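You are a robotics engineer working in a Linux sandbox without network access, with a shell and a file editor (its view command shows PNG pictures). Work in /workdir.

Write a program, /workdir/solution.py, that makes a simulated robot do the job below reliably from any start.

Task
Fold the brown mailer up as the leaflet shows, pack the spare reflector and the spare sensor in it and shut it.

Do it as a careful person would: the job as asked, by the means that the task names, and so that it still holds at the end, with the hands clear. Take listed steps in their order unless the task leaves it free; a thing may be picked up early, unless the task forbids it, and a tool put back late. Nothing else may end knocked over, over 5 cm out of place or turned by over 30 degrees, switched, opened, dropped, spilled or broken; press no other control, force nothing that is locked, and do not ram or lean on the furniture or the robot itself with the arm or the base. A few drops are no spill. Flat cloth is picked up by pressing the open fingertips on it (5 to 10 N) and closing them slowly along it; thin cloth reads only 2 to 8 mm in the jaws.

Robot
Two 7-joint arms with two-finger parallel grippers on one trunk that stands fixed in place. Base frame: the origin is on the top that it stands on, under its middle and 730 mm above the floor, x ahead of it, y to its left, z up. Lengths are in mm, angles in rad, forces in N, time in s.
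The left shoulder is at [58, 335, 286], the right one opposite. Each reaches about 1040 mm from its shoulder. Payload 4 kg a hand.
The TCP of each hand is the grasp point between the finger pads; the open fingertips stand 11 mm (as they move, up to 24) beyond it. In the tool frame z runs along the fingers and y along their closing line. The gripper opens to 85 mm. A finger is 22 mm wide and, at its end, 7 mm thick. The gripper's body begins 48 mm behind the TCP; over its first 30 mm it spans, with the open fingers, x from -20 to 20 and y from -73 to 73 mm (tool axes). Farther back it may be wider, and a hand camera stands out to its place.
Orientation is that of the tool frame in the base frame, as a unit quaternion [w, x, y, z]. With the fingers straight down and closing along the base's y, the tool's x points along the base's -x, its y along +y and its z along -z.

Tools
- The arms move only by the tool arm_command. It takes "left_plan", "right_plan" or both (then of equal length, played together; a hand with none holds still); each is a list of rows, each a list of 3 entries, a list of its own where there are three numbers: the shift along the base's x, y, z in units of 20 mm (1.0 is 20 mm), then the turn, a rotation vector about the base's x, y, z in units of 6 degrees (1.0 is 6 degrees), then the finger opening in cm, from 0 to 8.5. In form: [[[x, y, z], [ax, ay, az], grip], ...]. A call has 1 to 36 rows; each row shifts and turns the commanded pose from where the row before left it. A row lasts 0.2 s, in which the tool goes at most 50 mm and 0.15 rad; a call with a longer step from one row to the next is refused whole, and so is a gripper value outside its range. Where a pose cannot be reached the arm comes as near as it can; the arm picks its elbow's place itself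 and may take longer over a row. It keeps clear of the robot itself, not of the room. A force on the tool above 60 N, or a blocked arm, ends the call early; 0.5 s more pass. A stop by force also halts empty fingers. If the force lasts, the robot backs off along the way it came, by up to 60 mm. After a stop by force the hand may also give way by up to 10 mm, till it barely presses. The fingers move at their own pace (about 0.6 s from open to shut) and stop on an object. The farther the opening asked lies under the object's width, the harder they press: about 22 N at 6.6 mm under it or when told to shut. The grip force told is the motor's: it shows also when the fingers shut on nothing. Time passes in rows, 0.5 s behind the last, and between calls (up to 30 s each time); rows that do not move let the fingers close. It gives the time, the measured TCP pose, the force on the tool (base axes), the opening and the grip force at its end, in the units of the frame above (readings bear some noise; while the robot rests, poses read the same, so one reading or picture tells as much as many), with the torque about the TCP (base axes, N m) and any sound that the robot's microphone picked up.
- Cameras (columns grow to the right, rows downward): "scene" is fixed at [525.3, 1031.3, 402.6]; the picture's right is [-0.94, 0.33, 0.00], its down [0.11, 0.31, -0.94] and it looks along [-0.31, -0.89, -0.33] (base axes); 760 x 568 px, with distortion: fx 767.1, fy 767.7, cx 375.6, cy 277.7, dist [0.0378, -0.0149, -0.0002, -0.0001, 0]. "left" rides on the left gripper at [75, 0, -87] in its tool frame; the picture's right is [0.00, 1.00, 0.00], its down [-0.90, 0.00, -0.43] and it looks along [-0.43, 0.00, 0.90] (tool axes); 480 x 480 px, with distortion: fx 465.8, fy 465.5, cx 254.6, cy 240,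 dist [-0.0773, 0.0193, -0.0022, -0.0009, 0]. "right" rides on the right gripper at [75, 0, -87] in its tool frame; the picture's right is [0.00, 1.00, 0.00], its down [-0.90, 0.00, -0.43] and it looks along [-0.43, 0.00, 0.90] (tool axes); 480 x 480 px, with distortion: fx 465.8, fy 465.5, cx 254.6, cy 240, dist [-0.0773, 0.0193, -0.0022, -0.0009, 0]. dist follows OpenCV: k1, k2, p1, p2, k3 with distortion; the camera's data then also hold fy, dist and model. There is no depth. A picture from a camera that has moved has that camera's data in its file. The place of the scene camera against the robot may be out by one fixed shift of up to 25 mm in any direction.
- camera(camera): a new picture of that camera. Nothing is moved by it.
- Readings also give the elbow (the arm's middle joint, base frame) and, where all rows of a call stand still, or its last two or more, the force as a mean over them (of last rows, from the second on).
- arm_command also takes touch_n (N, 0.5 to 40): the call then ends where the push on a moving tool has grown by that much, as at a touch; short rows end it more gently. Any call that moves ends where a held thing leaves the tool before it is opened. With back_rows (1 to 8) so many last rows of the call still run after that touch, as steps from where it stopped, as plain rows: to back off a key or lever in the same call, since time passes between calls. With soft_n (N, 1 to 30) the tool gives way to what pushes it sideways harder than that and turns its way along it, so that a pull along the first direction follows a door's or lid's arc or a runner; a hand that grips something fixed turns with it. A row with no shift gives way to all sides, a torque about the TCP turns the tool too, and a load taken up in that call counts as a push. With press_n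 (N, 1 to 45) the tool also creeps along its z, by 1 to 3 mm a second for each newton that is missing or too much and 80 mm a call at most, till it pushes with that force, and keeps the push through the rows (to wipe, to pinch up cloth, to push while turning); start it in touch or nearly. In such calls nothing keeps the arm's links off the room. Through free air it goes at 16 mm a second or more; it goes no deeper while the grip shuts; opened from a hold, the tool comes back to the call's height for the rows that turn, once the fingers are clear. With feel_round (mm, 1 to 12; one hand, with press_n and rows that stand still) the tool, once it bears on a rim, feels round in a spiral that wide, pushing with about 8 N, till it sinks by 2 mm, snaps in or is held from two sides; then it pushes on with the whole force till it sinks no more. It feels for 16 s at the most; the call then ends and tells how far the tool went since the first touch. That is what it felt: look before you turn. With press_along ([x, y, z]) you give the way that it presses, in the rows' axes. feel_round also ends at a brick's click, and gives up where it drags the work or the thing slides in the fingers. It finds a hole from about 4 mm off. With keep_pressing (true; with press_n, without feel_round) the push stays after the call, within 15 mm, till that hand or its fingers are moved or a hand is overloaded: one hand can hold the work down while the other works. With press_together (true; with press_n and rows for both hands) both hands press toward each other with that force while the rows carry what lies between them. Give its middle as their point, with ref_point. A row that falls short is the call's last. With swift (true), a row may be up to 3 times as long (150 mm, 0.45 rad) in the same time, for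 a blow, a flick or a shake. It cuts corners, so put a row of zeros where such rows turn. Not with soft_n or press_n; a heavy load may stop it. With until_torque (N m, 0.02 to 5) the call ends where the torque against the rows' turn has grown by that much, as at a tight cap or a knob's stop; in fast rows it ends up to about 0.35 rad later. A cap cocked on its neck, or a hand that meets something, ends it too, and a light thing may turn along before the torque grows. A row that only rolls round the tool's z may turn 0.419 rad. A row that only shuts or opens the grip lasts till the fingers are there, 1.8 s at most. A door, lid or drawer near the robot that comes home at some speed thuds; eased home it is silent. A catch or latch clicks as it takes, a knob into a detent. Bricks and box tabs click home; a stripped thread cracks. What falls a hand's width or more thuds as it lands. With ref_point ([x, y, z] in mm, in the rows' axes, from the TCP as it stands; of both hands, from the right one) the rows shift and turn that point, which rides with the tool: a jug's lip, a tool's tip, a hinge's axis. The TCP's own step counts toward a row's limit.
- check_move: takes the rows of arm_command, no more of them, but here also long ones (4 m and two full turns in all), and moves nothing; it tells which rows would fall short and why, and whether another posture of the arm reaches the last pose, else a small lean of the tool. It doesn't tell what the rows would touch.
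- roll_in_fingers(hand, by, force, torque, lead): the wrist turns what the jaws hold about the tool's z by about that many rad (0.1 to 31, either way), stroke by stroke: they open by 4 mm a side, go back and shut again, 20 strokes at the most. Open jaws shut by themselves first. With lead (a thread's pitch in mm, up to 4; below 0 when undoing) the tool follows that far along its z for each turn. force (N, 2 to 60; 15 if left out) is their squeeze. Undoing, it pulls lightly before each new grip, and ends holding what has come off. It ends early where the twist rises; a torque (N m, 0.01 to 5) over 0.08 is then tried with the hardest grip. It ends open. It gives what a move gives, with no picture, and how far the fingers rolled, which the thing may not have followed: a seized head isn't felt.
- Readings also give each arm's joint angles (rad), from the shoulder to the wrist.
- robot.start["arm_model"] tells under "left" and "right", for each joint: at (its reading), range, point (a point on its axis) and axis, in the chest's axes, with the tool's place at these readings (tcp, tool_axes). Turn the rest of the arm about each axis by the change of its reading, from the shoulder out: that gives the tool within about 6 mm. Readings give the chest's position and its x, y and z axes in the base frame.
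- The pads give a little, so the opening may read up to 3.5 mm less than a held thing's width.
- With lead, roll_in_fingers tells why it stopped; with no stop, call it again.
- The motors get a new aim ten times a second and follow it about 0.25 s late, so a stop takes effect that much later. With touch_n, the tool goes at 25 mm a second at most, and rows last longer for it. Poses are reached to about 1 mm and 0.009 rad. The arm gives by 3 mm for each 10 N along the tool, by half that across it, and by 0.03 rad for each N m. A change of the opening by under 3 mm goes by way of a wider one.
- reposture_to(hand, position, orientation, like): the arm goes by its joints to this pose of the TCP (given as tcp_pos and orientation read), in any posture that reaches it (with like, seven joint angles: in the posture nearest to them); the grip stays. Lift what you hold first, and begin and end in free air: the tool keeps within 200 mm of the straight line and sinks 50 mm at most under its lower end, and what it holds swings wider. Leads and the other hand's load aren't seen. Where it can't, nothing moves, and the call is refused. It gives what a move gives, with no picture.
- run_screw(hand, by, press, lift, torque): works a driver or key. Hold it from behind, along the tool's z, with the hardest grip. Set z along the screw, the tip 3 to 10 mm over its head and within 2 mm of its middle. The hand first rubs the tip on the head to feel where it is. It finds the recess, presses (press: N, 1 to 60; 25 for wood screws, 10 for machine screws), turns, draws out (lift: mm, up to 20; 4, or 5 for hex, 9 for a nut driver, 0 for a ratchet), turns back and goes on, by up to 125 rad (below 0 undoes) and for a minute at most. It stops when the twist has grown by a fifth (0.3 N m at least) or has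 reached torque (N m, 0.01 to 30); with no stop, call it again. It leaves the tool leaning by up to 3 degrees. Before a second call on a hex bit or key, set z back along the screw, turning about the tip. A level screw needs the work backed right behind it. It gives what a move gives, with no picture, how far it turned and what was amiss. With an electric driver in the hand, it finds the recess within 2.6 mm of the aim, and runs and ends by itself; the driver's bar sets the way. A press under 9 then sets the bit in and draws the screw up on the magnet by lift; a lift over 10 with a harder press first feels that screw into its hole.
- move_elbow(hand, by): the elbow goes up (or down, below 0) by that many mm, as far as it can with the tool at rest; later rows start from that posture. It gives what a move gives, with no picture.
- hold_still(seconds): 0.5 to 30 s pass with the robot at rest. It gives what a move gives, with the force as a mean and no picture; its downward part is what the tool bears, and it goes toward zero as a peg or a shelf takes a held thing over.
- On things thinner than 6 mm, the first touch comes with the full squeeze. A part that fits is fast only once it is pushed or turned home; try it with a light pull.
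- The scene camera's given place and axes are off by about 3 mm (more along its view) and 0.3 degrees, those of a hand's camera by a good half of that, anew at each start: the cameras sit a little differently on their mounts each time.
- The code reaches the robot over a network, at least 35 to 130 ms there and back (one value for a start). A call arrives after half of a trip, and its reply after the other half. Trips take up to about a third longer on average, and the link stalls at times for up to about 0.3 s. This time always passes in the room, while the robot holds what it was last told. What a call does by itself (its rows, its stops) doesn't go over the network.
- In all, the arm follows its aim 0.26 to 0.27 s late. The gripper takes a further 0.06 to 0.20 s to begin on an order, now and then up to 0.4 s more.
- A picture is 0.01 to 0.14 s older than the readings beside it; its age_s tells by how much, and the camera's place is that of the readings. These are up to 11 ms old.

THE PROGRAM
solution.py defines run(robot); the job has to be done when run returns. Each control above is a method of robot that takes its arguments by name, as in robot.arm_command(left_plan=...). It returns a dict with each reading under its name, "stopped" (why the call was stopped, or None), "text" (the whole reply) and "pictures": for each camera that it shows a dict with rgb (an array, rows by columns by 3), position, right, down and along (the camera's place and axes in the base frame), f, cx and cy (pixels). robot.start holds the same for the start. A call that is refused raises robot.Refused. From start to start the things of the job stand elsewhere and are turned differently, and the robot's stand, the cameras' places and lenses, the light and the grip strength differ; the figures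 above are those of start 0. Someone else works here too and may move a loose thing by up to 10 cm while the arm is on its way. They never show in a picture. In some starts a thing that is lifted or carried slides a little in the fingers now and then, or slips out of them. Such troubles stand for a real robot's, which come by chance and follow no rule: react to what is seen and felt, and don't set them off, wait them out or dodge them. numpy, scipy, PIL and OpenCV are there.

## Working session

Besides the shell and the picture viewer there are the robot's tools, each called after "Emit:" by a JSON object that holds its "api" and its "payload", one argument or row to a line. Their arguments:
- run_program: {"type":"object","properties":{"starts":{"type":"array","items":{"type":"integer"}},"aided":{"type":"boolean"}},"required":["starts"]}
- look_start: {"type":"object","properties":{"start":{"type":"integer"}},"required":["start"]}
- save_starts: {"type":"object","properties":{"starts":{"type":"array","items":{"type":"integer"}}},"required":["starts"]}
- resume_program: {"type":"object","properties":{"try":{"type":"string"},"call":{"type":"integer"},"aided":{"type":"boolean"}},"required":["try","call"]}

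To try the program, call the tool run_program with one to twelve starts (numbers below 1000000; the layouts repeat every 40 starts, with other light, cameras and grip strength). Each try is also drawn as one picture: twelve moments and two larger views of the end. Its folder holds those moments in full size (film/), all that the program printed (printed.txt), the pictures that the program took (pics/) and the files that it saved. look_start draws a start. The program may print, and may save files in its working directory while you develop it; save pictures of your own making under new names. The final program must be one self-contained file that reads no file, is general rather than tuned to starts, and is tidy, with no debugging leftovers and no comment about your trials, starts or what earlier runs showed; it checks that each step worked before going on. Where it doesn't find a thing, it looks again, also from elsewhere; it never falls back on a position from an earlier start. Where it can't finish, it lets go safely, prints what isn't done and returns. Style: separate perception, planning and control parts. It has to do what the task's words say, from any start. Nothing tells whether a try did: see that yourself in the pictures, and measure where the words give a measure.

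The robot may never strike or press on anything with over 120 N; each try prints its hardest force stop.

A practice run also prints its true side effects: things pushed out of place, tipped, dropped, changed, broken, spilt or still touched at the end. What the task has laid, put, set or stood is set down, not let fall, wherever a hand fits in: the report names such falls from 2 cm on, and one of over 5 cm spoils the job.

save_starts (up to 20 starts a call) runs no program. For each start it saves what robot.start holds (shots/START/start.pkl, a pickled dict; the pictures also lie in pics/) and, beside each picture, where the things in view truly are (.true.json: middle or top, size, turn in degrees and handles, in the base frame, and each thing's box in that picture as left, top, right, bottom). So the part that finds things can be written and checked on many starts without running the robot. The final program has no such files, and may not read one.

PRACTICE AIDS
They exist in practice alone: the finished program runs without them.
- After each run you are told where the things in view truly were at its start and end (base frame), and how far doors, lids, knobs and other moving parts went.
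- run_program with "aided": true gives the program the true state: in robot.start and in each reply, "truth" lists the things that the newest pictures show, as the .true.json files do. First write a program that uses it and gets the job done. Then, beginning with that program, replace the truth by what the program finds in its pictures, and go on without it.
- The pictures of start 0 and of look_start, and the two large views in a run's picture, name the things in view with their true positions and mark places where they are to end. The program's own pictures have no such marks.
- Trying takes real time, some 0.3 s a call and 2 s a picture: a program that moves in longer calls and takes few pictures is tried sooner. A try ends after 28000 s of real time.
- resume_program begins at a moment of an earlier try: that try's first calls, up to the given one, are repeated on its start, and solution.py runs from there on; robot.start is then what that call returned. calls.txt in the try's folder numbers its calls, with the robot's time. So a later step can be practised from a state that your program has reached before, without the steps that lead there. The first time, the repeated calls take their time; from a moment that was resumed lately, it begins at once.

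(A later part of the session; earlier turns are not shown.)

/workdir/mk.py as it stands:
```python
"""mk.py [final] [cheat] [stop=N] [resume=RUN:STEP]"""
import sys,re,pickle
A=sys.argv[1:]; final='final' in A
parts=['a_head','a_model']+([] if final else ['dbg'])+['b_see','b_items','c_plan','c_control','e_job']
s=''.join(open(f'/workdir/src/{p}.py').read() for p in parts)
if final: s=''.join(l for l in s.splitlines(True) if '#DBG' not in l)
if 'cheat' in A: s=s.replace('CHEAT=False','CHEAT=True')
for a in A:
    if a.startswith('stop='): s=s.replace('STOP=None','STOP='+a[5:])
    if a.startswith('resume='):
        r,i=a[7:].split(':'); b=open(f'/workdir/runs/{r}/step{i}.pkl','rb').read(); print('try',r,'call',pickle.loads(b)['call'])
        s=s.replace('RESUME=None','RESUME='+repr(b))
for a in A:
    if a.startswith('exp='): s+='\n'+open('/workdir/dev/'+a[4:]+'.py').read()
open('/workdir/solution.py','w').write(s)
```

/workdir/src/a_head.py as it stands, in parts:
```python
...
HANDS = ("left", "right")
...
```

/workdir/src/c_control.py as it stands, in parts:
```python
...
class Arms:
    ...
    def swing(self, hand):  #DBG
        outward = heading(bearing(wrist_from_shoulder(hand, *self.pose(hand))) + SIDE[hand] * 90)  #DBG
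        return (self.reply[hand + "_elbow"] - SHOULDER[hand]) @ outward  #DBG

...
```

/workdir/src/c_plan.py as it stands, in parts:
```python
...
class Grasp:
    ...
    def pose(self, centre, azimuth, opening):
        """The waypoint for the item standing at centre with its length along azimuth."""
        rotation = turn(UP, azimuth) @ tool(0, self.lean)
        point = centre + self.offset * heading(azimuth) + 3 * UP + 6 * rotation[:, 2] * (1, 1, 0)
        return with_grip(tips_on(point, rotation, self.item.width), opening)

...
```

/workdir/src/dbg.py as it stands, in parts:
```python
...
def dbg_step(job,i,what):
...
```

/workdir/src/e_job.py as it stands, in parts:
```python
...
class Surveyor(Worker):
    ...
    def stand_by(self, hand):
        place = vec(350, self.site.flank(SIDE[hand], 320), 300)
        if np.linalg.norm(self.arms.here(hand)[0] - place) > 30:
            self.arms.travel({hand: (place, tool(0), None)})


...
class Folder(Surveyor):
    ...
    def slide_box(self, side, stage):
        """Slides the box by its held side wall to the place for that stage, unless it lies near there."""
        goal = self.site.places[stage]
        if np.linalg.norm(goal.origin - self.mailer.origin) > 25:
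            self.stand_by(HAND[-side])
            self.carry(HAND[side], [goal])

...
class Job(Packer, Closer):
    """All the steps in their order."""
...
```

```bash
cd /workdir && cp -r src keep/src_071 && grep -n "STEP\|SITE\|FAILED\|handle\|REPOST" runs/071_start9/log.txt | cut -c1-200; sed -n '/STEP 3/,/STEP 5/p' runs/071_start9/log.txt | cut -c1-190
```

```text
1:STEP 0 finding the mailer and the spare parts call=0 clock=0
4:REPOSTURE right [ 360.7 -249.8  329.8] sw4 None
7:REPOSTURE right [ 360.4 -249.7  329.5] sw5 None
13:REPOSTURE right [ 360.7 -249.8  329.7] sw5 None
15:SITE 642.5 {'flat': (380, -290), 'rising': (440, -290), 'wings': (285, -150), 'tuck': (245, -140), 'shut': (182, -160)}
18:REPOSTURE right [ 360.3 -539.9  329.6] sw122 None
21:REPOSTURE right [ 360.2 -539.7  329.7] sw120 None
26:STEP 1 making room call=36 clock=76
27:STEP 2 making room call=36 clock=76
28:STEP 3 turning the blank round call=36 clock=76
31:REPOSTURE right [ 359.8 -539.6  330. ] sw121 None
48:REPOSTURE right [ 360.3 -539.4  330.4] sw130 None
51:STEP 4 the front wall call=62 clock=164
53:REPOSTURE left [359.7 110.1 330.2] sw-50 None
55:REPOSTURE right [ 359.6 -540.1  330. ] sw123 None
58:handle -1 -40 (0, 0, 0) 90 (-40, 45, 3.0) (-180, 0)
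60:REPOSTURE right [ 359.8 -539.7  330.1] sw127 None
67:REPOSTURE right [ 359.5 -539.9  330.5] sw120 None
73:REPOSTURE right [ 359.9 -539.3  330.5] sw119 None
77:REPOSTURE right [ 359.9 -539.7  329.9] sw118 None
85:FAILED fold_front_wall the pinning hand does not bear on the blank
90:REPOSTURE right [ 359.7 -539.9  330. ] sw114 None
94:REPOSTURE left [360.1 110.1 330.2] sw-51 None
96:REPOSTURE right [ 359.9 -539.6  329.8] sw124 None
99:handle -1 -40 (0, 0, 0) 90 (-40, 45, 3.0) (-180, 0)
101:REPOSTURE right [ 360.3 -539.9  329.6] sw128 None
108:REPOSTURE right [ 360.3 -539.9  330.3] sw133 None
118:REPOSTURE right [ 359.5 -540.   329.8] sw136 None
122:REPOSTURE right [ 360.1 -539.6  329.7] sw133 None
128:REPOSTURE right [ 359.3 -539.7  330.6] sw136 None
131:STEP 5 the ears call=140 clock=366
133:REPOSTURE right [ 360.1 -539.7  330.2] sw133 None
156:STEP 6 the ears call=165 clock=434
180:STEP 7 the first side wall call=189 clock=499
182:REPOSTURE left [359.7 109.9 330.5] sw-48 None
184:REPOSTURE right [ 359.8 -540.   330.2] sw122 None
186:REPOSTURE right [ 360.  -539.8  330.2] sw127 None
235:STEP 8 the second side wall call=243 clock=636
266:FAILED close_second_side a hand did not get to its place (out of reach)
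STEP 3 turning the blank round call=36 clock=76
#37 turn_blank:1531 l 322,29,247 e-2,1,-3 g85 | 
#38 go_home:1167 r 301,-240,402 g85 EL48,-420,697 sw80 | 
REPOSTURE right [ 359.8 -539.6  330. ] sw121 None
#40 pin:1262 r 228,-197,24 e-1,-5,0 g85 sw-57 | 
#41 pin:1263 r 229,-194,15 e0,-2,10 F-2,-7,34 g86 sw-52 | 
#42 pin:1267 r 229,-194,15 e0,-1,12 F-2,-6,40 g86 sw-54 | 
SEEN#43 pin_and_check:1514 mis=0.007 129.2,-120.7,-90.8 
#44 raise_edge:1495 l 230,62,31 e0,3,2 g0 | 
#45 raise_edge:1496 l 230,50,24 e0,6,3 F1,10,11 g0 | 
#46 raise_edge:1497 l 230,33,65 e1,7,2 F0,15,13 g0 | lbe=42 
#47 raise_edge:1499 l 232,65,26 e2,-3,0 g0 | lbe=18 
#48 raise_edge:1501 l 230,7,69 g0 | lbe=81 
#49 ease_back:1504 l 230,58,26 g0 | lbe=39 
#50 turn_blank:1538 l 230,4,93 g77 | 
#51 turn_blank:1539 l 230,-18,56 g3 | lbe=90 
#52 stand_by:1356 r 353,-609,297 e3,1,-3 g85 EL54,-529,659 sw148 | 
#56 carry:1520 l 269,-344,56 e4,1,-1 g3 sw62 | x=348 y=-223 yaw=100 
#57 let_go:1274 l 266,-344,117 g70 sw50 | y=-220 lbe=52 
#58 go_home:1167 r 353,-609,331 g85 EL52,-518,661 sw141 | 
REPOSTURE right [ 360.3 -539.4  330.4] sw130 None
#60 turn_blank:1544 l 404,-62,247 e2,0,-3 g85 r 455,-360,250 e1,-3,0 g85 EL267,-488,616 sw151 | 
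SEEN#62 turn_blank:1544 mis=0.005 347.7,-220.2,99.7 lbe=54
STEP 4 the front wall call=62 clock=164
#63 go_home:1167 l 408,-62,328 e6,1,-2 g85 | 
REPOSTURE left [359.7 110.1 330.2] sw-50 None
#65 go_home:1167 r 455,-358,330 g85 EL251,-474,630 sw138 | 
REPOSTURE right [ 359.6 -540.1  330. ] sw123 None
#67 fetch_blank:1551 l 359,110,181 g85 sw-84 r 360,-540,179 g85 EL92,-541,651 sw154 | 
check right left every row is in reach
handle -1 -40 (0, 0, 0) 90 (-40, 45, 3.0) (-180, 0)
#69 go_home:1167 r 359,-542,328 g85 EL55,-478,682 sw124 | 
REPOSTURE right [ 359.8 -539.7  330.1] sw127 None
#71 fetch_blank:1563 r 456,-357,250 e-1,-3,0 g85 EL273,-488,615 sw152 l 309,-268,164 g85 | 
#72 pin:1262 l 310,-265,20 e0,2,-3 g85 | 
#73 pin:1263 l 311,-269,13 e1,-2,10 F-1,6,17 g86 | 
#74 pin:1267 l 311,-270,13 e1,-2,21 F-4,11,31 g86 | y=-222 
SEEN#75 pin_and_check:1514 mis=0.014 348.4,-221.4,99.6 
#76 go_home:1167 r 457,-355,330 g85 EL256,-472,632 sw137 | 
REPOSTURE right [ 359.5 -539.9  330.5] sw120 None
#78 fetch_blank:1567 r 502,-238,28 g0 EL372,-422,553 sw155 | 
#79 fetch_blank:1568 r 481,-241,55 e10,1,3 F15,-1,3 g0 EL342,-429,579 sw157 | x=344 y=-225 F=29 
#80 fetch_blank:1569 r 441,-247,69 F3,2,1 g0 EL317,-433,602 sw156 | F=78 
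#81 ease_back:1504 r 495,-239,29 g0 EL365,-428,555 sw159 | F=37 
#82 go_home:1167 r 493,-240,329 g0 EL238,-423,654 sw128 | 
REPOSTURE right [ 359.9 -539.3  330.5] sw119 None
#84 fetch_blank:1571 r 457,-353,252 g85 EL267,-482,617 sw149 | 
SEEN#85 fetch_blank:1571 mis=0.011 344.8,-225.0,99.5 F=37
#86 go_home:1167 r 456,-355,329 g85 EL253,-468,634 sw134 | 
REPOSTURE right [ 359.9 -539.7  329.9] sw118 None
#88 fetch_blank:1574 r 461,-248,83 e0,-2,3 g60 EL406,-486,468 sw220 | 
#89 fetch_blank:1575 r 439,-249,61 F3,1,0 g3 EL407,-497,459 sw233 | F=70 
#90 fetch_blank:1578 l 308,-263,34 e-32,-93,-126 F0,1,-5 g85 | stopped in row 3 (left hand): the held thing left the tool; the commanded pose is now the measured one
#91 fetch_blank:1578 l 340,-173,166 e0,-3,6 g85 | 
#92 carry:1520 r 468,-329,61 g3 EL376,-551,454 sw222 | x=379 y=-290 yaw=90 tilt1 
#93 pin:1262 l 331,-276,32 e3,-1,8 g85 | F=68 tilt1 
#94 pin:1263 l 328,-277,15 e0,-2,11 F0,2,9 g86 | tilt1 
FAILED fold_front_wall the pinning hand does not bear on the blank
#95 hands_off:1287 l 328,-276,204 e-1,-1,4 g85 | tilt1 
#96 let_go:1274 r 483,-330,119 g30 EL368,-540,483 sw211 | x=360 F=37 
#97 hands_off:1287 r 484,-329,201 g30 EL349,-529,519 sw200 | 
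#98 go_home:1167 r 487,-331,332 e4,-1,2 g30 EL325,-485,572 sw154 | 
REPOSTURE right [ 359.7 -539.9  330. ] sw114 None
#100 attempt:1296 l 400,-56,392 g85 r 500,-432,390 e3,-2,0 g85 EL250,-484,629 sw113 | 
SEEN#102 attempt:1296 mis=0.004 359.4,-289.4,89.3 F=36 rfe=0 lfe=3
#103 go_home:1167 l 400,-56,392 g85 | 
REPOSTURE left [360.1 110.1 330.2] sw-51 None
#105 go_home:1167 r 500,-432,390 g85 EL250,-484,629 sw113 | 
REPOSTURE right [ 359.9 -539.6  329.8] sw124 None
#107 fetch_blank:1551 l 358,112,180 g85 sw-84 r 359,-538,180 g85 EL88,-538,651 sw155 | 
check right left every row is in reach
handle -1 -40 (0, 0, 0) 90 (-40, 45, 3.0) (-180, 0)
#109 go_home:1167 r 360,-538,328 g85 EL53,-477,681 sw124 | 
REPOSTURE right [ 360.3 -539.9  329.6] sw128 None
#111 fetch_blank:1563 r 441,-439,249 g85 EL229,-524,619 sw151 l 315,-328,164 g85 | 
#112 pin:1262 l 314,-329,25 e0,0,3 g85 | 
#113 pin:1263 l 314,-331,14 e0,-2,11 F-2,4,13 g85 | 
#114 pin:1267 l 315,-332,13 e1,-3,21 F-4,11,28 g85 | 
SEEN#115 pin_and_check:1514 mis=0.009 360.7,-290.9,89.2 
#116 go_home:1167 r 442,-441,329 g85 EL222,-507,634 sw136 | 
REPOSTURE right [ 360.3 -539.9  330.3] sw133 None
#118 fetch_blank:1574 r 470,-330,81 g60 EL368,-551,469 sw220 | y=-292 
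#119 fetch_blank:1575 r 448,-333,61 F4,0,2 g3 EL363,-560,464 sw227 | F=70 
#120 fetch_blank:1578 l 337,-171,157 e-3,-1,-3 g85 | 
#121 carry:1520 r 467,-330,60 F-3,0,3 g4 EL374,-553,454 sw222 | x=378 y=-290 
#122 pin:1262 l 331,-275,22 e3,0,-2 g85 | 
#123 pin:1263 l 330,-275,15 e2,0,10 F-2,5,15 g86 | 
#124 pin:1267 l 330,-276,15 e2,0,18 F-3,10,26 g86 | 
#125 fold_front_wall:1590 r 491,-330,95 g60 EL353,-551,490 sw221 | F=37 
#126 go_home:1167 r 487,-330,332 e-3,0,2 g60 EL296,-506,588 sw176 | 
REPOSTURE right [ 359.5 -540.   329.8] sw136 None
#128 fold_front_wall:1591 r 466,-442,249 g85 EL253,-527,604 sw150 | 
SEEN#129 fold_front_wall:1591 mis=0.009 378.0,-289.7,89.8 F=37
#130 go_home:1167 r 464,-439,332 g85 EL243,-510,621 sw136 | 
REPOSTURE right [ 360.1 -539.6  329.7] sw133 None
#132 fold_front_wall:1594 r 522,-327,40 e-2,-2,4 g0 EL355,-558,481 sw230 | 
#133 fold_front_wall:1595 r 417,-327,61 F5,0,4 g0 EL344,-584,464 sw240 | F=136 rfe=-2 lfe=-2 
#134 fold_front_wall:1598 r 405,-327,41 e3,0,14 F3,-2,34 g0 EL345,-584,464 sw241 | F=162 rfe=-79 lfe=-79 
#135 fold_front_wall:1599 r 478,-324,76 g0 EL322,-560,524 sw234 | F=87 rfe=-39 lfe=-39 
#136 go_home:1167 r 479,-326,329 g0 EL238,-523,614 sw195 | y=-292 
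REPOSTURE right [ 359.3 -539.7  330.6] sw136 None
#138 fold_front_wall:1601 l 454,-129,250 g85 r 461,-441,246 e-1,-1,-4 g85 EL253,-530,602 sw152 | 
SEEN#140 fold_front_wall:1601 mis=0.007 376.8,-290.6,89.7 F=84 rfe=-39 lfe=-38
STEP 5 the ears call=140 clock=366
```

View /workdir/runs/071_start3/film.png

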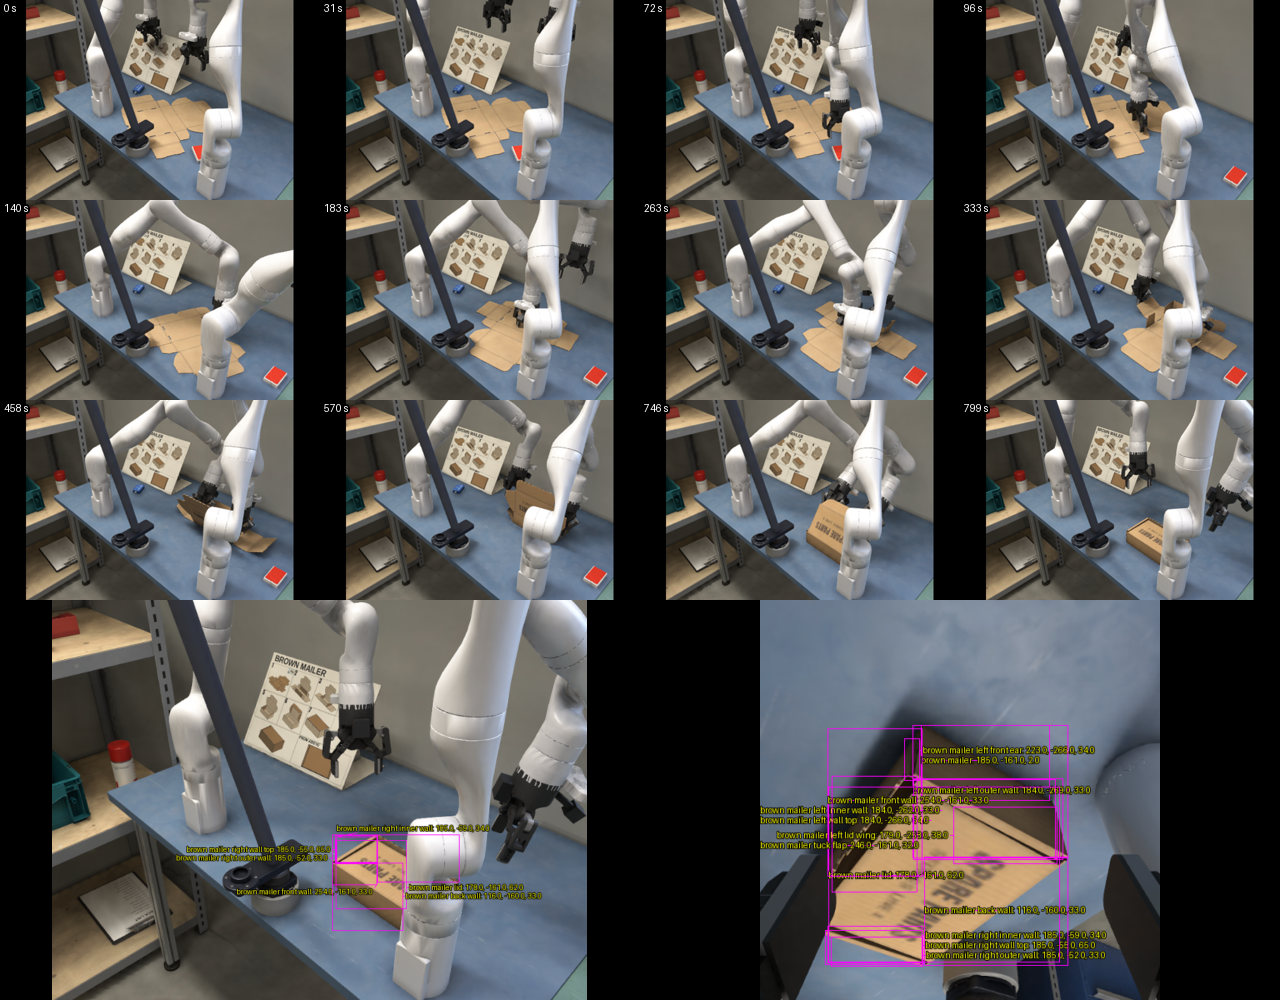

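```bash
cd /workdir && sed -n '/STEP 5/,$p' runs/071_start9/log.txt | cut -c1-230 | grep -v "seat_wall\|bend_wall_over" | sed 's/ EL[-0-9,]*//g'
```

```text
STEP 5 the ears call=140 clock=366
#141 go_home:1167 r 462,-441,330 g85 sw135 | 
REPOSTURE right [ 360.1 -539.7  330.2] sw133 None
#143 pin:1262 r 320,-357,24 g85 | 
#144 pin:1263 r 322,-357,13 e1,1,10 F0,4,35 g86 | 
#145 crease_side:1609 l 452,-130,250 g85 | 
SEEN#146 crease_side:1609 mis=0.006 376.2,-291.4,89.6 
#147 crease_side:1613 l 496,-189,56 e1,-5,1 g0 | 
#148 crease_side:1614 l 431,-230,57 g0 | F=82 rfe=170 
#149 crease_side:1615 l 413,-152,57 g0 sw-64 | rfe=87 
#150 raise_edge:1495 l 290,-107,32 g0 sw-60 | 
#151 raise_edge:1496 l 292,-118,26 e3,6,3 F0,8,5 g0 sw-59 | 
#152 raise_edge:1497 l 291,-138,68 e2,5,3 F0,9,7 g0 sw-56 | rbe=43 
#153 raise_edge:1499 l 290,-100,29 g0 sw-63 | rbe=18 
#154 raise_edge:1501 l 289,-160,69 g0 sw-56 | rbe=78 
#155 crease_side:1619 l 288,-230,35 F0,2,4 g0 | rbe=172 
#156 crease_side:1620 l 290,-149,72 g0 sw-51 | rbe=90 
#157 raise_edge:1495 l 369,-36,30 g0 sw-73 | 
#158 raise_edge:1496 l 369,-48,26 e1,7,3 F0,11,9 g0 sw-75 | 
#159 raise_edge:1497 l 370,-66,67 e2,7,2 F2,11,6 g0 sw-71 | rT=14 rI=27 
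#160 raise_edge:1499 l 366,-30,29 g0 sw-76 | rT=-0 rI=9 
#161 raise_edge:1501 l 368,-88,71 g0 sw-72 | y=-294 rO=2 rT=12 rI=64 
#162 ease_back:1504 l 368,-39,30 g0 sw-72 | rT=1 rI=30 
#163 crease_side:1625 l 451,-131,252 g85 r 460,-443,250 g85 sw-63 | 
SEEN#165 crease_side:1625 mis=0.006 376.9,-292.7,89.7 F=80 rfe=87 rbe=87 rI=32
STEP 6 the ears call=165 clock=434
#166 pin:1262 l 319,-222,22 e-2,3,0 g85 sw-116 | 
#167 pin:1263 l 322,-225,13 e1,-1,10 F-4,7,18 g86 sw-114 | 
#168 pin:1267 l 322,-225,13 e1,-1,16 F-4,8,26 g86 sw-110 | y=-296 
#169 crease_side:1609 r 460,-444,250 g85 sw-62 | 
SEEN#170 crease_side:1609 mis=0.007 377.9,-295.2,89.5 
#171 crease_side:1613 r 495,-406,56 g0 sw-69 | 
#172 crease_side:1614 r 431,-357,56 g0 sw-68 | F=76 lfe=167 
#173 crease_side:1615 r 413,-435,56 g0 sw-69 | lfe=86 
#174 raise_edge:1495 r 290,-476,32 g0 sw-92 | 
#175 raise_edge:1496 r 288,-466,27 e0,-5,4 F-1,-8,11 g0 sw-87 | lbe=56 
#176 raise_edge:1497 r 288,-443,65 g0 sw-82 | lbe=62 
#177 raise_edge:1499 r 287,-487,26 g0 sw-89 | lbe=52 
#178 raise_edge:1501 r 288,-424,68 g0 sw-79 | lbe=80 
#179 crease_side:1619 r 289,-356,35 F0,-1,9 g0 sw-73 | lbe=172 
#180 crease_side:1620 r 288,-438,71 e-1,-3,-1 g0 sw-84 | lbe=90 
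#181 raise_edge:1495 r 364,-548,30 g0 sw-77 | 
#182 raise_edge:1496 r 366,-540,25 e0,-9,3 F0,-10,9 g0 sw-80 | 
#183 raise_edge:1497 r 367,-522,68 e1,-8,3 F0,-11,8 g0 sw-75 | lT=14 lI=29 
#184 raise_edge:1499 r 364,-558,27 g0 sw-79 | lT=0 lI=10 
#185 raise_edge:1501 r 365,-499,69 g0 sw-71 | x=380 lT=11 lI=67 
#186 ease_back:1504 r 364,-548,30 g0 sw-78 | lT=1 lI=31 
#187 crease_side:1625 l 448,-131,251 g85 r 463,-448,251 g85 sw-61 | 
SEEN#189 crease_side:1625 mis=0.006 378.6,-294.2,89.9 F=72 lfe=84 lbe=87 lI=33
STEP 7 the first side wall call=189 clock=499
#190 go_home:1167 l 407,-90,331 g85 | 
REPOSTURE left [359.7 109.9 330.5] sw-48 None
#192 go_home:1167 r 464,-448,329 g85 sw-53 | 
REPOSTURE right [ 359.8 -540.   330.2] sw122 None
#194 go_home:1167 r 360,-540,330 g85 sw123 | 
REPOSTURE right [ 360.  -539.8  330.2] sw127 None
#196 pinch_ears:1638 l 300,-188,98 g45 sw-103 r 297,-397,96 g45 sw-103 | 
#197 pinch_ears:1639 l 299,-190,51 F0,-2,0 g3 sw-102 r 299,-400,52 g3 sw-93 | 
#198 raise_back_wall:1661 l 368,-186,52 g3 r 370,-396,51 g3 sw-164 | x=423 y=-290 B=30 
#199 let_go:1274 r 392,-396,104 g40 sw-155 | x=421 
#200 raise_back_wall:1665 r 481,-444,252 e0,-4,2 g85 sw-127 | 
SEEN#201 raise_back_wall:1665 mis=0.002 420.8,-290.6,90.0 B=30
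#202 pinch_ears:1638 r 354,-397,102 g45 sw-101 | 
#203 pinch_ears:1639 r 353,-395,56 g3 sw-95 | 
#204 let_go:1274 l 391,-185,103 g40 | 
#205 pinch_ears:1638 l 353,-185,101 g45 sw-98 | 
#206 pinch_ears:1639 l 356,-187,56 F0,3,0 g3 sw-97 | rO=0 
#207 raise_back_wall:1661 l 341,-186,48 F-1,3,2 g3 sw-46 r 343,-395,49 F2,-3,8 g3 sw-160 | x=381 
#208 let_go:1274 r 366,-393,100 e4,1,-1 g40 sw-150 | B=60 rbe=91 
#209 raise_back_wall:1665 r 464,-438,250 g85 sw-127 | 
SEEN#210 raise_back_wall:1665 mis=0.001 382.7,-290.3,90.8 B=62 OFF F:70/76
#211 pinch_ears:1638 r 337,-396,106 g45 sw-89 | 
#212 pinch_ears:1639 r 338,-395,60 g3 sw-85 | 
#213 let_go:1274 l 362,-186,102 g40 | x=383 rbe=90 
#214 pinch_ears:1638 l 332,-189,104 g45 sw-97 | 
#215 pinch_ears:1639 l 334,-186,59 F0,3,0 g3 sw-96 | 
#216 raise_back_wall:1661 l 358,-186,43 g3 sw-48 r 359,-395,43 F0,-1,6 g3 sw-158 | x=381 
#217 let_go:1274 r 378,-394,96 g40 sw-146 | B=88 
#218 raise_back_wall:1665 r 466,-438,248 g85 sw-122 | 
SEEN#219 raise_back_wall:1665 mis=0.000 381.9,-290.7,89.7 B=87 OFF F:69/76
#220 right_front_wall:1673 r 491,-346,66 e1,0,3 g0 sw-142 | 
#221 right_front_wall:1674 r 491,-347,60 g0 sw-141 | x=379 y=-292 F=88 
STEP 8 the second side wall call=243 clock=636
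#244 hold_wall:1719 r 361,-393,106 g40 sw-139 | 
#245 hold_wall:1720 r 363,-395,47 e0,0,3 F-3,-2,6 g10 sw-143 | 
#246 let_go:1274 l 379,-188,100 e2,-2,3 g40 | x=381 B=85 
#247 close_second_side:1744 l 450,-124,253 e-1,1,3 g85 | F=86 
SEEN#248 close_second_side:1744 mis=0.001 379.0,-289.0,89.3  OFF x:379/381
#271 stand_by:1356 l 374,-185,176 e24,-365,-124 g0 sw-52 |  left hand out of reach, approached as far as the arm can: row 2 (row 2: the arm would meet the other arm; short by 6.0 mm and 0.0 rad)
#272 go_home:1167 l 374,-185,176 e9,-13,-154 g0 sw-48 |  left hand out of reach, approached as far as the arm can: row 1 (row 1: the arm would meet the other arm; short by 41.0 mm and 0.0 rad)
#273 stand_by:1356 l 374,-185,176 e24,-365,-124 g0 sw-48 |  left hand out of reach, approached as far as the arm can: row 1 (row 1: the arm would meet the other arm; short by 41.0 mm and 0.0 rad)
FAILED close_second_side a hand did not get to its place (out of reach)
#274 hands_off:1287 l 374,-185,176 e0,0,-24 g0 sw-48 |  left hand out of reach, approached as far as the arm can: row 1 (row 1: the arm would meet the other arm; short by 24.0 mm and 0.0 rad)
#275 let_go:1274 r 374,-395,104 g30 sw-140 | lT=92 
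#276 hands_off:1287 r 376,-395,202 g30 sw-121 | 
#277 attempt:1296 l 400,-55,390 g85 r 499,-428,392 g85 sw-100 | 
SEEN#279 attempt:1296 mis=0.004 380.2,-289.5,89.3 rO=90 rT=84 rI=90
#280 hold_wall:1719 r 360,-394,108 g41 sw-139 | 
#281 hold_wall:1720 r 361,-393,48 e1,0,4 F1,0,4 g10 sw-142 | lI=88 
#282 close_second_side:1744 l 449,-122,248 g85 | 
SEEN#283 close_second_side:1744 mis=0.001 379.0,-289.1,89.0 
#310 hands_off:1287 l 350,-187,138 e-1,-3,-62 g0 sw-61 |  left hand out of reach, approached as far as the arm can: row 2 (row 2: the arm would meet the other arm; short by 12.0 mm and 0.0 rad)
#311 let_go:1274 r 372,-394,104 g30 sw-135 | 
#312 hands_off:1287 r 373,-393,201 g30 sw-118 | 
```

```bash
cd /workdir && grep -n "STEP\|SITE\|FAILED\|handle\|REPOST\|reach\|stopped\|OFF" runs/071_start3/log.txt | sed 's/ EL[-0-9,]*//g' | cut -c1-160
```

```text
1:STEP 0 finding the mailer and the spare parts call=0 clock=0
4:REPOSTURE left [360.  250.4 329.7] sw7 None
7:REPOSTURE left [360.  250.  330.2] sw4 None
9:REPOSTURE right [ 360.2 -249.9  329.9] sw7 None
15:REPOSTURE left [360.4 249.8 329.7] sw4 None
17:REPOSTURE right [ 360.1 -249.9  330.2] sw6 None
19:SITE 642.5 {'flat': (380, -150), 'rising': (440, -150), 'wings': (285, -150), 'tuck': (245, -140), 'shut': (182, -160)}
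22:STEP 1 making room call=23 clock=57
24:check right every row is in reach
32:#32 transfer:1433 r 270,-465,26 e0,0,3 g52 sw-98 | stopped in row 10 (right hand): the force on the tool changed by as much as was asked; the commanded pose 
35:STEP 2 making room call=34 clock=88
36:STEP 3 turning the blank round call=34 clock=88
54:REPOSTURE right [ 360.  -410.   329.9] sw15 None
57:STEP 4 the front wall call=57 clock=162
59:REPOSTURE left [359.8 109.9 329.9] sw-49 None
61:REPOSTURE right [ 360.1 -409.9  330. ] sw10 None
63:check right left every row is in reach
64:handle -1 -40 (0, 0, 0) 90 (-40, 45, 3.0) (-180, 0)
78:#77 fetch_blank:1578 l 306,-128,119 e-34,-98,-41 g85 | x=340  left hand out of reach, approached as far as the arm can: row 4 (row 4: the arm would meet the 
79:#78 go_home:1167 l 306,-129,119 e0,0,-211 g85 |  left hand out of reach, approached as far as the arm can: row 1 (row 1: the arm would meet the other arm; sh
80:REPOSTURE left [360.  109.7 329.6] sw-48 None
95:STEP 5 the ears call=94 clock=275
118:STEP 6 the ears call=117 clock=338
123:SEEN#122 crease_side:1609 mis=0.002 377.0,-153.0,90.0  OFF x:377/379
142:STEP 7 the first side wall call=141 clock=402
144:REPOSTURE left [359.8 110.  330. ] sw-50 None
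146:REPOSTURE right [ 360.  -410.1  329.7] sw8 None
170:SEEN#169 raise_back_wall:1665 mis=0.000 380.2,-150.2,90.2 B=89 OFF F:71/77
181:#180 seat_wall:1694 r 358,-241,41 g41 | lT=90 lI=57 stopped in row 3 (right hand): the held thing left the tool; the commanded pose is now the measured one
195:STEP 8 the second side wall call=193 clock=534
200:SEEN#198 close_second_side:1744 mis=0.002 374.3,-150.5,89.4  OFF x:374/376
209:#207 seat_wall:1694 l 352,-60,47 e0,1,6 g42 sw-52 | rO=88 rT=85 rI=58 stopped in row 3 (left hand): the held thing left the tool; the commanded pose is now 
227:SEEN#226 close_second_side:1749 mis=0.001 285.8,-149.6,90.4 rO=88 lO=90 OFF x:286/288
228:STEP 9 packing the reflector call=226 clock=609
230:check right every row is in reach
238:#235 transfer:1433 r 283,-183,31 e0,-1,8 g52 | stopped in row 23 (right hand): the force on the tool changed by as much as was asked; the commanded pose now
241:STEP 10 packing the sensor call=237 clock=636
243:check left every row is in reach
251:#246 transfer:1433 l 285,-112,32 e1,0,8 g42 sw-75 | stopped in row 23 (left hand): the force on the tool changed by as much as was asked; the commanded pose
254:STEP 11 the tuck flap call=248 clock=666
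256:SEEN#251 crease_tuck:1762 mis=0.002 286.3,-149.6,90.5 Lid=3 OFF x:286/288
266:REPOSTURE right [ 360.5 -409.6  329.7] sw12 None
269:REPOSTURE right [ 360.2 -410.3  330.3] sw10 None
274:SEEN#270 crease_tuck:1785 mis=0.000 283.1,-149.0,89.8 Lid=2 T=51 OFF x:283/285
275:STEP 12 shutting the lid call=270 clock=726
305:SEEN#302 shut_lid:1843 mis=0.008 184.2,-160.7,89.7 Lid=99 OFF rfe:83/90 lfe:83/90
```

```bash
cd /workdir && ls -t dev | head -30; tail -20 runs/071_start9/calls.txt | cut -c1-150 | head -5; sed -n '268,275p' runs/071_start9/calls.txt | cut -c1-150; grep -l "move_elbow" dev/*.py keep/*/*.py; cat dev/fake.py
```

```text
scan.py
fake.py
dry.py
t_bench.py
rec.pkl
record.py
roll_stats.py
x_again2.py
x_again.py
sim_pass2.py
sim_pass.py
t_plan.py
x_edge.py
x_el.py
x_drift.py
ed.py
t_res.py
t_track.py
data.py
x1.py
t_item.py
t_item0.py
t_mos.py
t_flat.py
t_col.py
sheet.py
probe.py
log.txt
lay.py
m.py
293 757.8 s arm_command
294 758.9 s arm_command
295 760.0 s arm_command
296 761.4 s arm_command
297 762.7 s arm_command
268 696.8 s arm_command
269 698.5 s arm_command
270 699.4 s arm_command
271 700.5 s arm_command
272 701.4 s arm_command
273 702.4 s arm_command
274 703.3 s arm_command
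275 705.3 s arm_command
dev/x1.py
dev/x_el.py
"""dry run: python dev/fake.py prog.py [start]  -> reach, joint limits, hand-hand distance"""
import sys,pickle,json; sys.path.insert(0,'/workdir/dev')
from model import *
import model
class Fake:
    class Refused(Exception): pass
    def __init__(s,n,box):
        s.start=pickle.load(open(f'/workdir/shots/{n}/start.pkl','rb')); s.start['left_elbow']=s.start['right_elbow']=[60,0,600]; s.st=dict(s.start); s.n=0
        s.q={h:A(s.start[h+'_joint angles']) for h in('left','right')}
        s.p={h:(A(s.start[h+'_tcp_pos']),q2R(s.start[h+'_orientation']),85) for h in s.q}
        s.truth=[dict(name='brown mailer',centre=[box[0],box[1],2],yaw=box[2],tilt=0)]+[dict(name='brown mailer '+k,now=90) for k in SH]; s.start['truth']=s.truth
    def camera(s,camera): s.n+=1; return dict(truth=s.truth,pictures={camera:None},stopped=None,text='')
    def reposture_to(s,hand,position,orientation,like):
        s.p[hand]=(A(position,float),q2R(orientation),s.p[hand][2]); s.q[hand]=A(like); s.st.update({hand+'_tcp_pos':position,hand+'_orientation':orientation,hand+'_joint angles':like}); return dict(s.st)
    def hold_still(s,**k): return s.st
    def arm_command(s,**k):
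        s.n+=1; P={h:k[h+'_plan'] for h in s.q if h+'_plan' in k}; bad={}; hh=1e9
        for i in range(len(next(iter(P.values())))):
            for h,rows in P.items():
                d,t,g=rows[i]; p,R,_=s.p[h]; p=p+A(d)*20; R=rv(rad(A(t)*6))@R; s.p[h]=(p,R,g*10)
                s.q[h],e=ik(h,p,R,s.q[h]); w=wrist(h,p,R)
                s.hook(h,p,R,g*10,bad)
                if e>1: bad[h+' ik']=max(bad.get(h+' ik',0),round(e))
                if w<252: bad[h+' wrist']=min(bad.get(h+' wrist',999),round(w))
                if abs(s.q[h][6])>2.85: bad[h+' j7']=round(s.q[h][6],2)
                if abs(s.q[h][5])>1.95: bad[h+' j6']=round(s.q[h][5],2)
            if np.linalg.norm(s.p['left'][0]-s.p['right'][0])<300 and i%2==0: hh=min(hh,handhand(s.p['left'],s.p['right']))
        if hh<35: bad['hh']=round(hh)
        if bad: print('   !!',s.n,bad,{h:s.p[h][0] for h in P})
        for h,(p,R,g) in s.p.items(): s.st.update({h+'_tcp_pos':list(p),h+'_orientation':R2q(R),h+'_opening':g,h+'_joint angles':list(s.q[h]),h+'_contact_force':[0,0,30],h+'_elbow':[60,0,600]})
        s.st.update(stopped=None,text='',truth=s.truth); return dict(s.st)
if __name__=='__main__':
    G={}; exec(open(sys.argv[1]).read(),G); pr=print
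    G['print']=lambda *a,**k:None
    f=Fake(int(sys.argv[2]) if len(sys.argv)>2 else 14,(280,0,90)); G['run'](f); print('calls',f.n)
```

```bash
cd /workdir && cat dev/x_el.py | head -40; cat dev/x_again.py | head -30; grep -n "elbow" runs/*/printed.txt 2>/dev/null | head -10; for r in runs/04[0-9]*; do grep -l "move_elbow" $r/calls.txt; done
```

```text
def run(robot):
    job = Job(robot); dbg_step(job, 0, ''); A = job.arms
    def rep(tag): print(tag, A.pose('right')[0], A.reply['right_elbow'], 'sw %.0f' % A.swing('right'), A.reply['right_joint angles'], A.reply['stopped'])
    rep('start'); job.hold_wall(1, 25); job.let_go('right'); rep('let go')
    A.reply = robot.move_elbow(hand='right', by=100); rep('raised'); print(A.reply['text'][-300:])
    job.look([-1]); rep('look')
    A.reply = robot.move_elbow(hand='right', by=100); rep('raised')
    A.travel({'right': tips_on(job.mailer.point(-260, 30, 20), job.mailer.tool(0, 17))}); rep('edge')
def _over(self, hand, wall):
    self.arms.travel({hand: wall.under_edge(0, 25, 8)})
    self.follow(hand, [wall.under_edge(*folds) for folds in ((0, 35), (2, 50), (10, 60), (18, 68))]
                + [wall.on_inner_panel(outer, 10, 62, 36) for outer in (30, 45, 60, 75, 90)], 8)
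    self.follow(hand, [wall.on_inner_panel(*state) for state in ((90, 10, 80, 30), (90, 10, 100, 25), (90, 10, 113, 25))], 4)
    self.follow(hand, [wall.at(90, 85), wall.at(125, 85), wall.at(160, 85)] + still(2, 50), 8)
    over_ears = ((42, 42, 30), (60, 50, 40), (75, 58, 46), (90, 66, 52))
    self.follow(hand, [wall.on_inner_panel(*folds, 35, 50) for folds in over_ears], 8)
Folder.bend_wall_over = _over
runs/004_start9/printed.txt:14:left_elbow: [-278.1, 93.2, 365.9]
runs/004_start9/printed.txt:22:right_elbow: [62.0, -372.7, 704.6]
runs/004_start9/printed.txt:41:left_elbow: [-261.7, 138.1, 471.4]
runs/004_start9/printed.txt:50:right_elbow: [62.0, -372.7, 704.6]
runs/006_start14/printed.txt:12:left_elbow: [242.1, 191.1, 638.8]
runs/006_start14/printed.txt:20:right_elbow: [474.8, -282.8, 308.7]
runs/047_start14/printed.txt:26:left_elbow: [207.9, 288.4, 676.7]
runs/047_start14/printed.txt:35:right_elbow: [202.6, -294.4, 680.2]
runs/051_start17/printed.txt:7:right_elbow: [288.8, -256.8, 630.8]
runs/042_start1/calls.txt
```

```bash
cd /workdir && grep -l "raised" runs/*/printed.txt | head; grep -h -A1 "raised\|^start\|^let go\|^look\|^edge" $(grep -l "^raised" runs/*/printed.txt) | cut -c1-260 | head -30; cat dev/model.py | head -70
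```

```text
runs/051_start17/printed.txt
start [ 258.1 -103.9   55.9] [343.1, -279.7, 589.5] sw 117 [0.197, 0.773, -0.578, 1.984, 0.133, 0.845, -0.808] None
let go [ 278.3 -102.8  111.9] [317.5, -295.9, 615.8] sw 110 [0.154, 0.674, -0.614, 1.89, 0.084, 1.033, -0.773] None
raised [ 277.9 -102.6  111.5] [288.8, -256.8, 630.8] sw 62 [0.337, 0.613, -0.332, 1.895, -0.096, 1.038, -0.576] None
9.8
--
look [ 372.5 -148.9  256.5] [215.2, -301.1, 676.8] sw 38 [0.22, 0.389, -0.29, 1.602, -0.026, 1.421, -0.49] None
raised [ 372.5 -148.9  256.4] [215.2, -301.1, 676.8] sw 38 [0.22, 0.389, -0.29, 1.602, -0.026, 1.421, -0.49] None
Traceback (most recent call last):
import numpy as np, cv2, pickle
from base import *
def mir(pts): return [(-a,b) for a,b in pts][::-1]
# panels in the flat blank frame: name:(parent,pivot,axis,outline)
PAN={'base':(None,None,None,[(-108,-66.5),(108,-66.5),(108,66.5),(-108,66.5)]),
 'F':('base',(0,-66.5),(-1,0),[(-105.5,-129.5),(105.5,-129.5),(105.5,-66.5),(-105.5,-66.5)]),
 'B':('base',(0,66.5),(1,0),[(-105.5,66.5),(105.5,66.5),(105.5,129.5),(-105.5,129.5)]),
 'Lid':('B',(0,129.5),(1,0),[(-97.5,129.5),(97.5,129.5),(97.5,259.5),(-97.5,259.5)]),
 'T':('Lid',(0,259.5),(1,0),[(-92.5,259.5),(92.5,259.5),(92.5,298),(87,310),(75,315.5),(-75,315.5),(-87,310),(-92.5,298)])}
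for s,n in ((1,'r'),(-1,'l')):
    m=lambda p:[(s*a,b) for a,b in p][::s]
    ear=[(104.5,69.5),(163,69.5),(167,73.5),(167,111.5),(142,125),(104.5,127.5)]
    PAN[n+'be']=('B',(s*104.5,0),(0,-s),m(ear))
    PAN[n+'fe']=('F',(s*104.5,0),(0,-s),m([(a,-b) for a,b in ear][::-1]))
    PAN[n+'O']=('base',(s*108,0),(0,-s),m([(108,-66.5),(114,-68),(171,-68),(171,68),(114,68),(108,66.5)]))
    PAN[n+'T']=(n+'O',(s*171,0),(0,-s),m([(171,-64),(178,-64),(178,64),(171,64)]))
    PAN[n+'I']=(n+'T',(s*178,0),(0,-s),m([(178,-64),(239,-61),(239,61),(178,64)]))
    PAN[n+'W']=('Lid',(s*96.5,0),(0,-s),m([(96.5,131),(104,132.5),(116,138.5),(126,148.5),(138,165.5),(151,186),(151,233),(96.5,252.5)]))
def panels(ang):
    T={}
    for n,(par,pv,ax,o) in PAN.items():
        if par is None: T[n]=(np.eye(3),np.zeros(3)); continue
        Rp,tp=T[par]; R=rv(A([*ax,0])*rad(ang.get(n,0))); c=A([*pv,1.5])
        T[n]=(Rp@R,tp+Rp@(c-R@c))
    return T
def boxpts(lo,hi,st):
    g=[np.linspace(a,b,max(2,int((b-a)/st)+1)) for a,b in zip(lo,hi)]
    P=np.stack(np.meshgrid(*g,indexing='ij'),-1).reshape(-1,3)
    return P[((P==lo)|(P==hi)).any(1)]
_hc={}
def hand(w):
    w=round(w)
    if w in _hc: return _hc[w]
    t=tipz(w); parts={'pad':[],'fing':[],'link':[]}
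    for s in(1,-1):
        S=A([1,s,1])
        parts['pad'].append(boxpts(A([-11,w/2,t-37.5]),A([11,w/2+7,t]),2.5)*S)
        parts['fing'].append(boxpts(A([-8,w/2+7,t-42]),A([8,w/2+13,t-6.5]),2.5)*S)
        a=w/85
        for (y0,z0,y1,z1,r,hx) in ((w/2+7,t-44,13,-81,6,19.5),(w/2+25,t-50,56+12*np.sqrt(a),-64-21*a,6,13),(w/2+7,t-44,w/2+25,t-50,5,8),(56+12*np.sqrt(a),-64-21*a,30,-87,7,10)):
            for k in np.linspace(0,1,14):
                h=hx if (hx<15 or k>0.3) else 13.5
                for an in np.arange(0,6.28,0.8):
                    for x in np.linspace(-h,h,7): parts['link'].append(A([[x,s*(y0+k*(y1-y0)+r*np.cos(an)),z0+k*(z1-z0)+r*np.sin(an)]]))
    parts={k:np.vstack(v) for k,v in parts.items()}
    an=np.arange(0,6.28,0.2)
    cyl=lambda r,z0,z1:np.vstack([np.stack([r*np.cos(an),r*np.sin(an),z+0*an],-1) for z in np.arange(z0,z1,-6.)])
    parts['body']=np.vstack([boxpts(A([-15,-22,-100.]),A([15,22,-48.]),5),boxpts(A([-20,-42,-100.]),A([20,42,-75.]),5),cyl(38,-100,-240),cyl(46,-240,-350),boxpts(A([-56,-16,-118.]),A([-30,16,-82.]),5)])
    parts['cam']=np.vstack([boxpts(A([66,-15,-114.]),A([98,15,-81.]),5),boxpts(A([38,-5,-124.]),A([70,5,-106.]),5),boxpts(A([37,-50,-168.]),A([80,50,-137.]),6)])
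    _hc[w]=parts; return parts
def polydist(o,Q):
    o=A(o,float); d=np.full(len(Q),1e9); ins=np.ones(len(Q),bool)
    for a,b in zip(o,np.roll(o,-1,0)):
        e=b-a; t=np.clip((Q-a)@e/(e@e),0,1); d=np.minimum(d,np.linalg.norm(Q-a-t[:,None]*e,axis=1))
        ins&=(e[0]*(Q[:,1]-a[1])-e[1]*(Q[:,0]-a[0]))>=0
    return np.where(ins,0,d)
def clear(p,R,w,ang,lim=6,skip=()):
    """p,R in box frame -> list of near (part,panel,dist)"""
    out=[]; T=panels(ang)
    for k,H in hand(w).items():
        W=H@R.T+p
        if W[:,2].min()<lim and (k,'table') not in skip: out.append((k,'table',round(W[:,2].min(),1)))
        for n,(Rp,tp) in T.items():
            if (k,n) in skip: continue
            L=(W-tp)@Rp; m=abs(L[:,2]-1.5)<lim+1.5
            if not m.any(): continue
            L=L[m]; d=np.hypot(polydist(PAN[n][3],L[:,:2]),L[:,2]-1.5).min()-1.5
            if d<lim: out.append((k,n,round(d,1)))
    return [(a,b,float(c)) for a,b,c in out]
from scipy.spatial import cKDTree
```

```bash
cd /workdir && sed -n '/STEP 7/,/STEP 9/p' runs/071_start3/log.txt | grep -v "seat_wall\|bend_wall_over" | cut -c1-150 | head -50; sed -n '63,82p' runs/071_start3/log.txt | cut -c1-260
cat > dev/x_el.py <<'E'
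def run(robot):
    job = Job(robot); dbg_step(job, 0, ''); A = job.arms
    A.aim = {h: A.pose(h) for h in HANDS}; A.grip = {'left': 0, 'right': 0}
    def rep(tag): print(tag, A.reply['clock'], *[(h, A.pose(h)[0], A.reply[h+'_elbow'], 'sw %.0f' % A.swing(h), A.reply[h+'_joint angles']) for h in HANDS], A.reply['stopped'], sep='\n  ')
    rep('start')
    for i in range(2):
        A.reply = robot.move_elbow(hand='right', by=300); rep('raised'); print(A.reply['text'][:300])
    job.stand_by('left'); rep('stand by')
    job.slide_box(-1, 'wings'); rep('slid')
E
python3 mk.py resume=071_start9:8 exp=x_el
```

```text
STEP 7 the first side wall call=141 clock=402
#142 go_home:1167 l 465,-4,331 e3,-1,1 g85 | 
REPOSTURE left [359.8 110.  330. ] sw-50 None
#144 go_home:1167 r 463,-303,332 g85 sw-100 | 
REPOSTURE right [ 360.  -410.1  329.7] sw8 None
#146 pinch_ears:1638 l 297,-49,97 g45 sw-107 r 297,-258,95 g45 sw-48 | 
#147 pinch_ears:1639 l 298,-50,52 g3 sw-102 r 299,-259,52 g3 | x=380 
#148 raise_back_wall:1661 l 371,-46,52 e2,0,3 F0,-1,5 g3 sw-66 r 369,-256,52 F1,1,5 g3 sw-83 | x=423 y=-152 B=31 
#149 let_go:1274 r 390,-257,104 g40 sw-80 | 
#150 raise_back_wall:1665 r 482,-301,249 g85 sw-70 | 
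SEEN#151 raise_back_wall:1665 mis=0.001 422.7,-152.2,89.2 B=31
#152 pinch_ears:1638 r 353,-256,100 g45 | 
#153 pinch_ears:1639 r 355,-257,57 F0,2,0 g3 | 
#154 let_go:1274 l 391,-46,103 g40 sw-62 | y=-154 
#155 pinch_ears:1638 l 356,-47,102 g45 sw-94 | 
#156 pinch_ears:1639 l 358,-47,57 g3 sw-94 | 
#157 raise_back_wall:1661 l 342,-46,49 e0,0,3 F0,1,4 g3 sw-64 r 342,-255,50 e0,-1,3 F1,0,7 g3 sw-58 | x=381 y=-151 
#158 let_go:1274 r 364,-256,103 g40 sw-55 | B=61 
#159 raise_back_wall:1665 r 463,-301,251 g85 sw-51 | 
SEEN#160 raise_back_wall:1665 mis=0.001 380.5,-151.4,89.7 B=60
#161 pinch_ears:1638 r 330,-254,106 g45 | 
#162 pinch_ears:1639 r 333,-256,60 g3 | 
#163 let_go:1274 l 363,-44,102 g40 sw-57 | 
#164 pinch_ears:1638 l 331,-46,105 g45 sw-86 | 
#165 pinch_ears:1639 l 333,-47,60 g3 sw-84 | 
#166 raise_back_wall:1661 l 358,-46,42 F-1,0,4 g3 sw-54 r 359,-255,43 F0,-1,5 g3 | 
#167 let_go:1274 r 380,-255,98 g40 | B=90 
#168 raise_back_wall:1665 r 464,-301,251 g84 | 
SEEN#169 raise_back_wall:1665 mis=0.000 380.2,-150.2,90.2 B=89 OFF F:71/77
#170 right_front_wall:1673 r 487,-203,62 g0 | 
#171 right_front_wall:1674 r 492,-206,61 g0 | x=378 F=87 
STEP 8 the second side wall call=193 clock=534
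#194 hold_wall:1719 r 361,-255,108 g40 | 
#195 hold_wall:1720 r 362,-256,47 e0,-1,3 F0,-2,8 g10 | 
#196 let_go:1274 l 379,-45,98 g40 sw-46 | yaw=90 B=86 
#197 close_second_side:1744 l 466,0,251 g85 | x=376 F=86 
SEEN#198 close_second_side:1744 mis=0.002 374.3,-150.5,89.4  OFF x:374/376
#221 stand_by:1356 l 350,178,302 g0 | 
#222 carry:1520 r 274,-255,46 e0,0,3 g10 | x=288 
#223 release_wall:1732 r 273,-254,148 e-1,0,4 g35 | lT=93 
#224 close_second_side:1749 l 370,-1,250 g85 sw-46 r 370,-300,253 e0,0,3 g85 | 
SEEN#226 close_second_side:1749 mis=0.001 285.8,-149.6,90.4 rO=88 lO=90 OFF x:286/288
STEP 9 packing the reflector call=226 clock=609
check right left every row is in reach
handle -1 -40 (0, 0, 0) 90 (-40, 45, 3.0) (-180, 0)
#64 fetch_blank:1563 r 452,-214,249 g85 sw-119 l 304,-127,165 g85 | 
#65 pin:1262 l 306,-128,20 g85 | 
#66 pin:1263 l 305,-128,13 e0,0,10 F-2,4,18 g86 | 
#67 pin:1267 l 306,-130,13 e0,-2,21 F-4,9,38 g86 | 
SEEN#68 pin_and_check:1514 mis=0.001 342.8,-81.1,99.9 
#69 fetch_blank:1567 r 495,-94,28 g0 sw-107 | 
#70 fetch_blank:1568 r 477,-101,58 e12,-1,7 F17,1,4 g0 sw-103 | x=342 y=-83 F=32 
#71 fetch_blank:1569 r 436,-106,69 F4,-1,2 g0 sw-103 | F=81 
#72 ease_back:1504 r 489,-98,27 g0 sw-107 | F=38 
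#73 fetch_blank:1571 r 452,-215,250 g85 sw-94 | 
SEEN#74 fetch_blank:1571 mis=0.001 341.0,-83.4,99.7 F=38
#75 fetch_blank:1574 r 458,-105,83 g60 | 
#76 fetch_blank:1575 r 435,-109,60 F2,0,0 g3 | F=70 
#77 fetch_blank:1578 l 306,-128,119 e-34,-98,-41 g85 | x=340  left hand out of reach, approached as far as the arm can: row 4 (row 4: the arm would meet the other arm; short by 43.0 mm and 0.0 rad)
#78 go_home:1167 l 306,-129,119 e0,0,-211 g85 |  left hand out of reach, approached as far as the arm can: row 1 (row 1: the arm would meet the other arm; short by 42.0 mm and 0.0 rad)
REPOSTURE left [360.  109.7 329.6] sw-48 None
#80 fetch_blank:1578 l 341,-31,160 g85 sw153 | 
#81 carry:1520 r 468,-190,60 g3 sw-50 | x=380 y=-151 yaw=90 
try 071_start9 call 243
```

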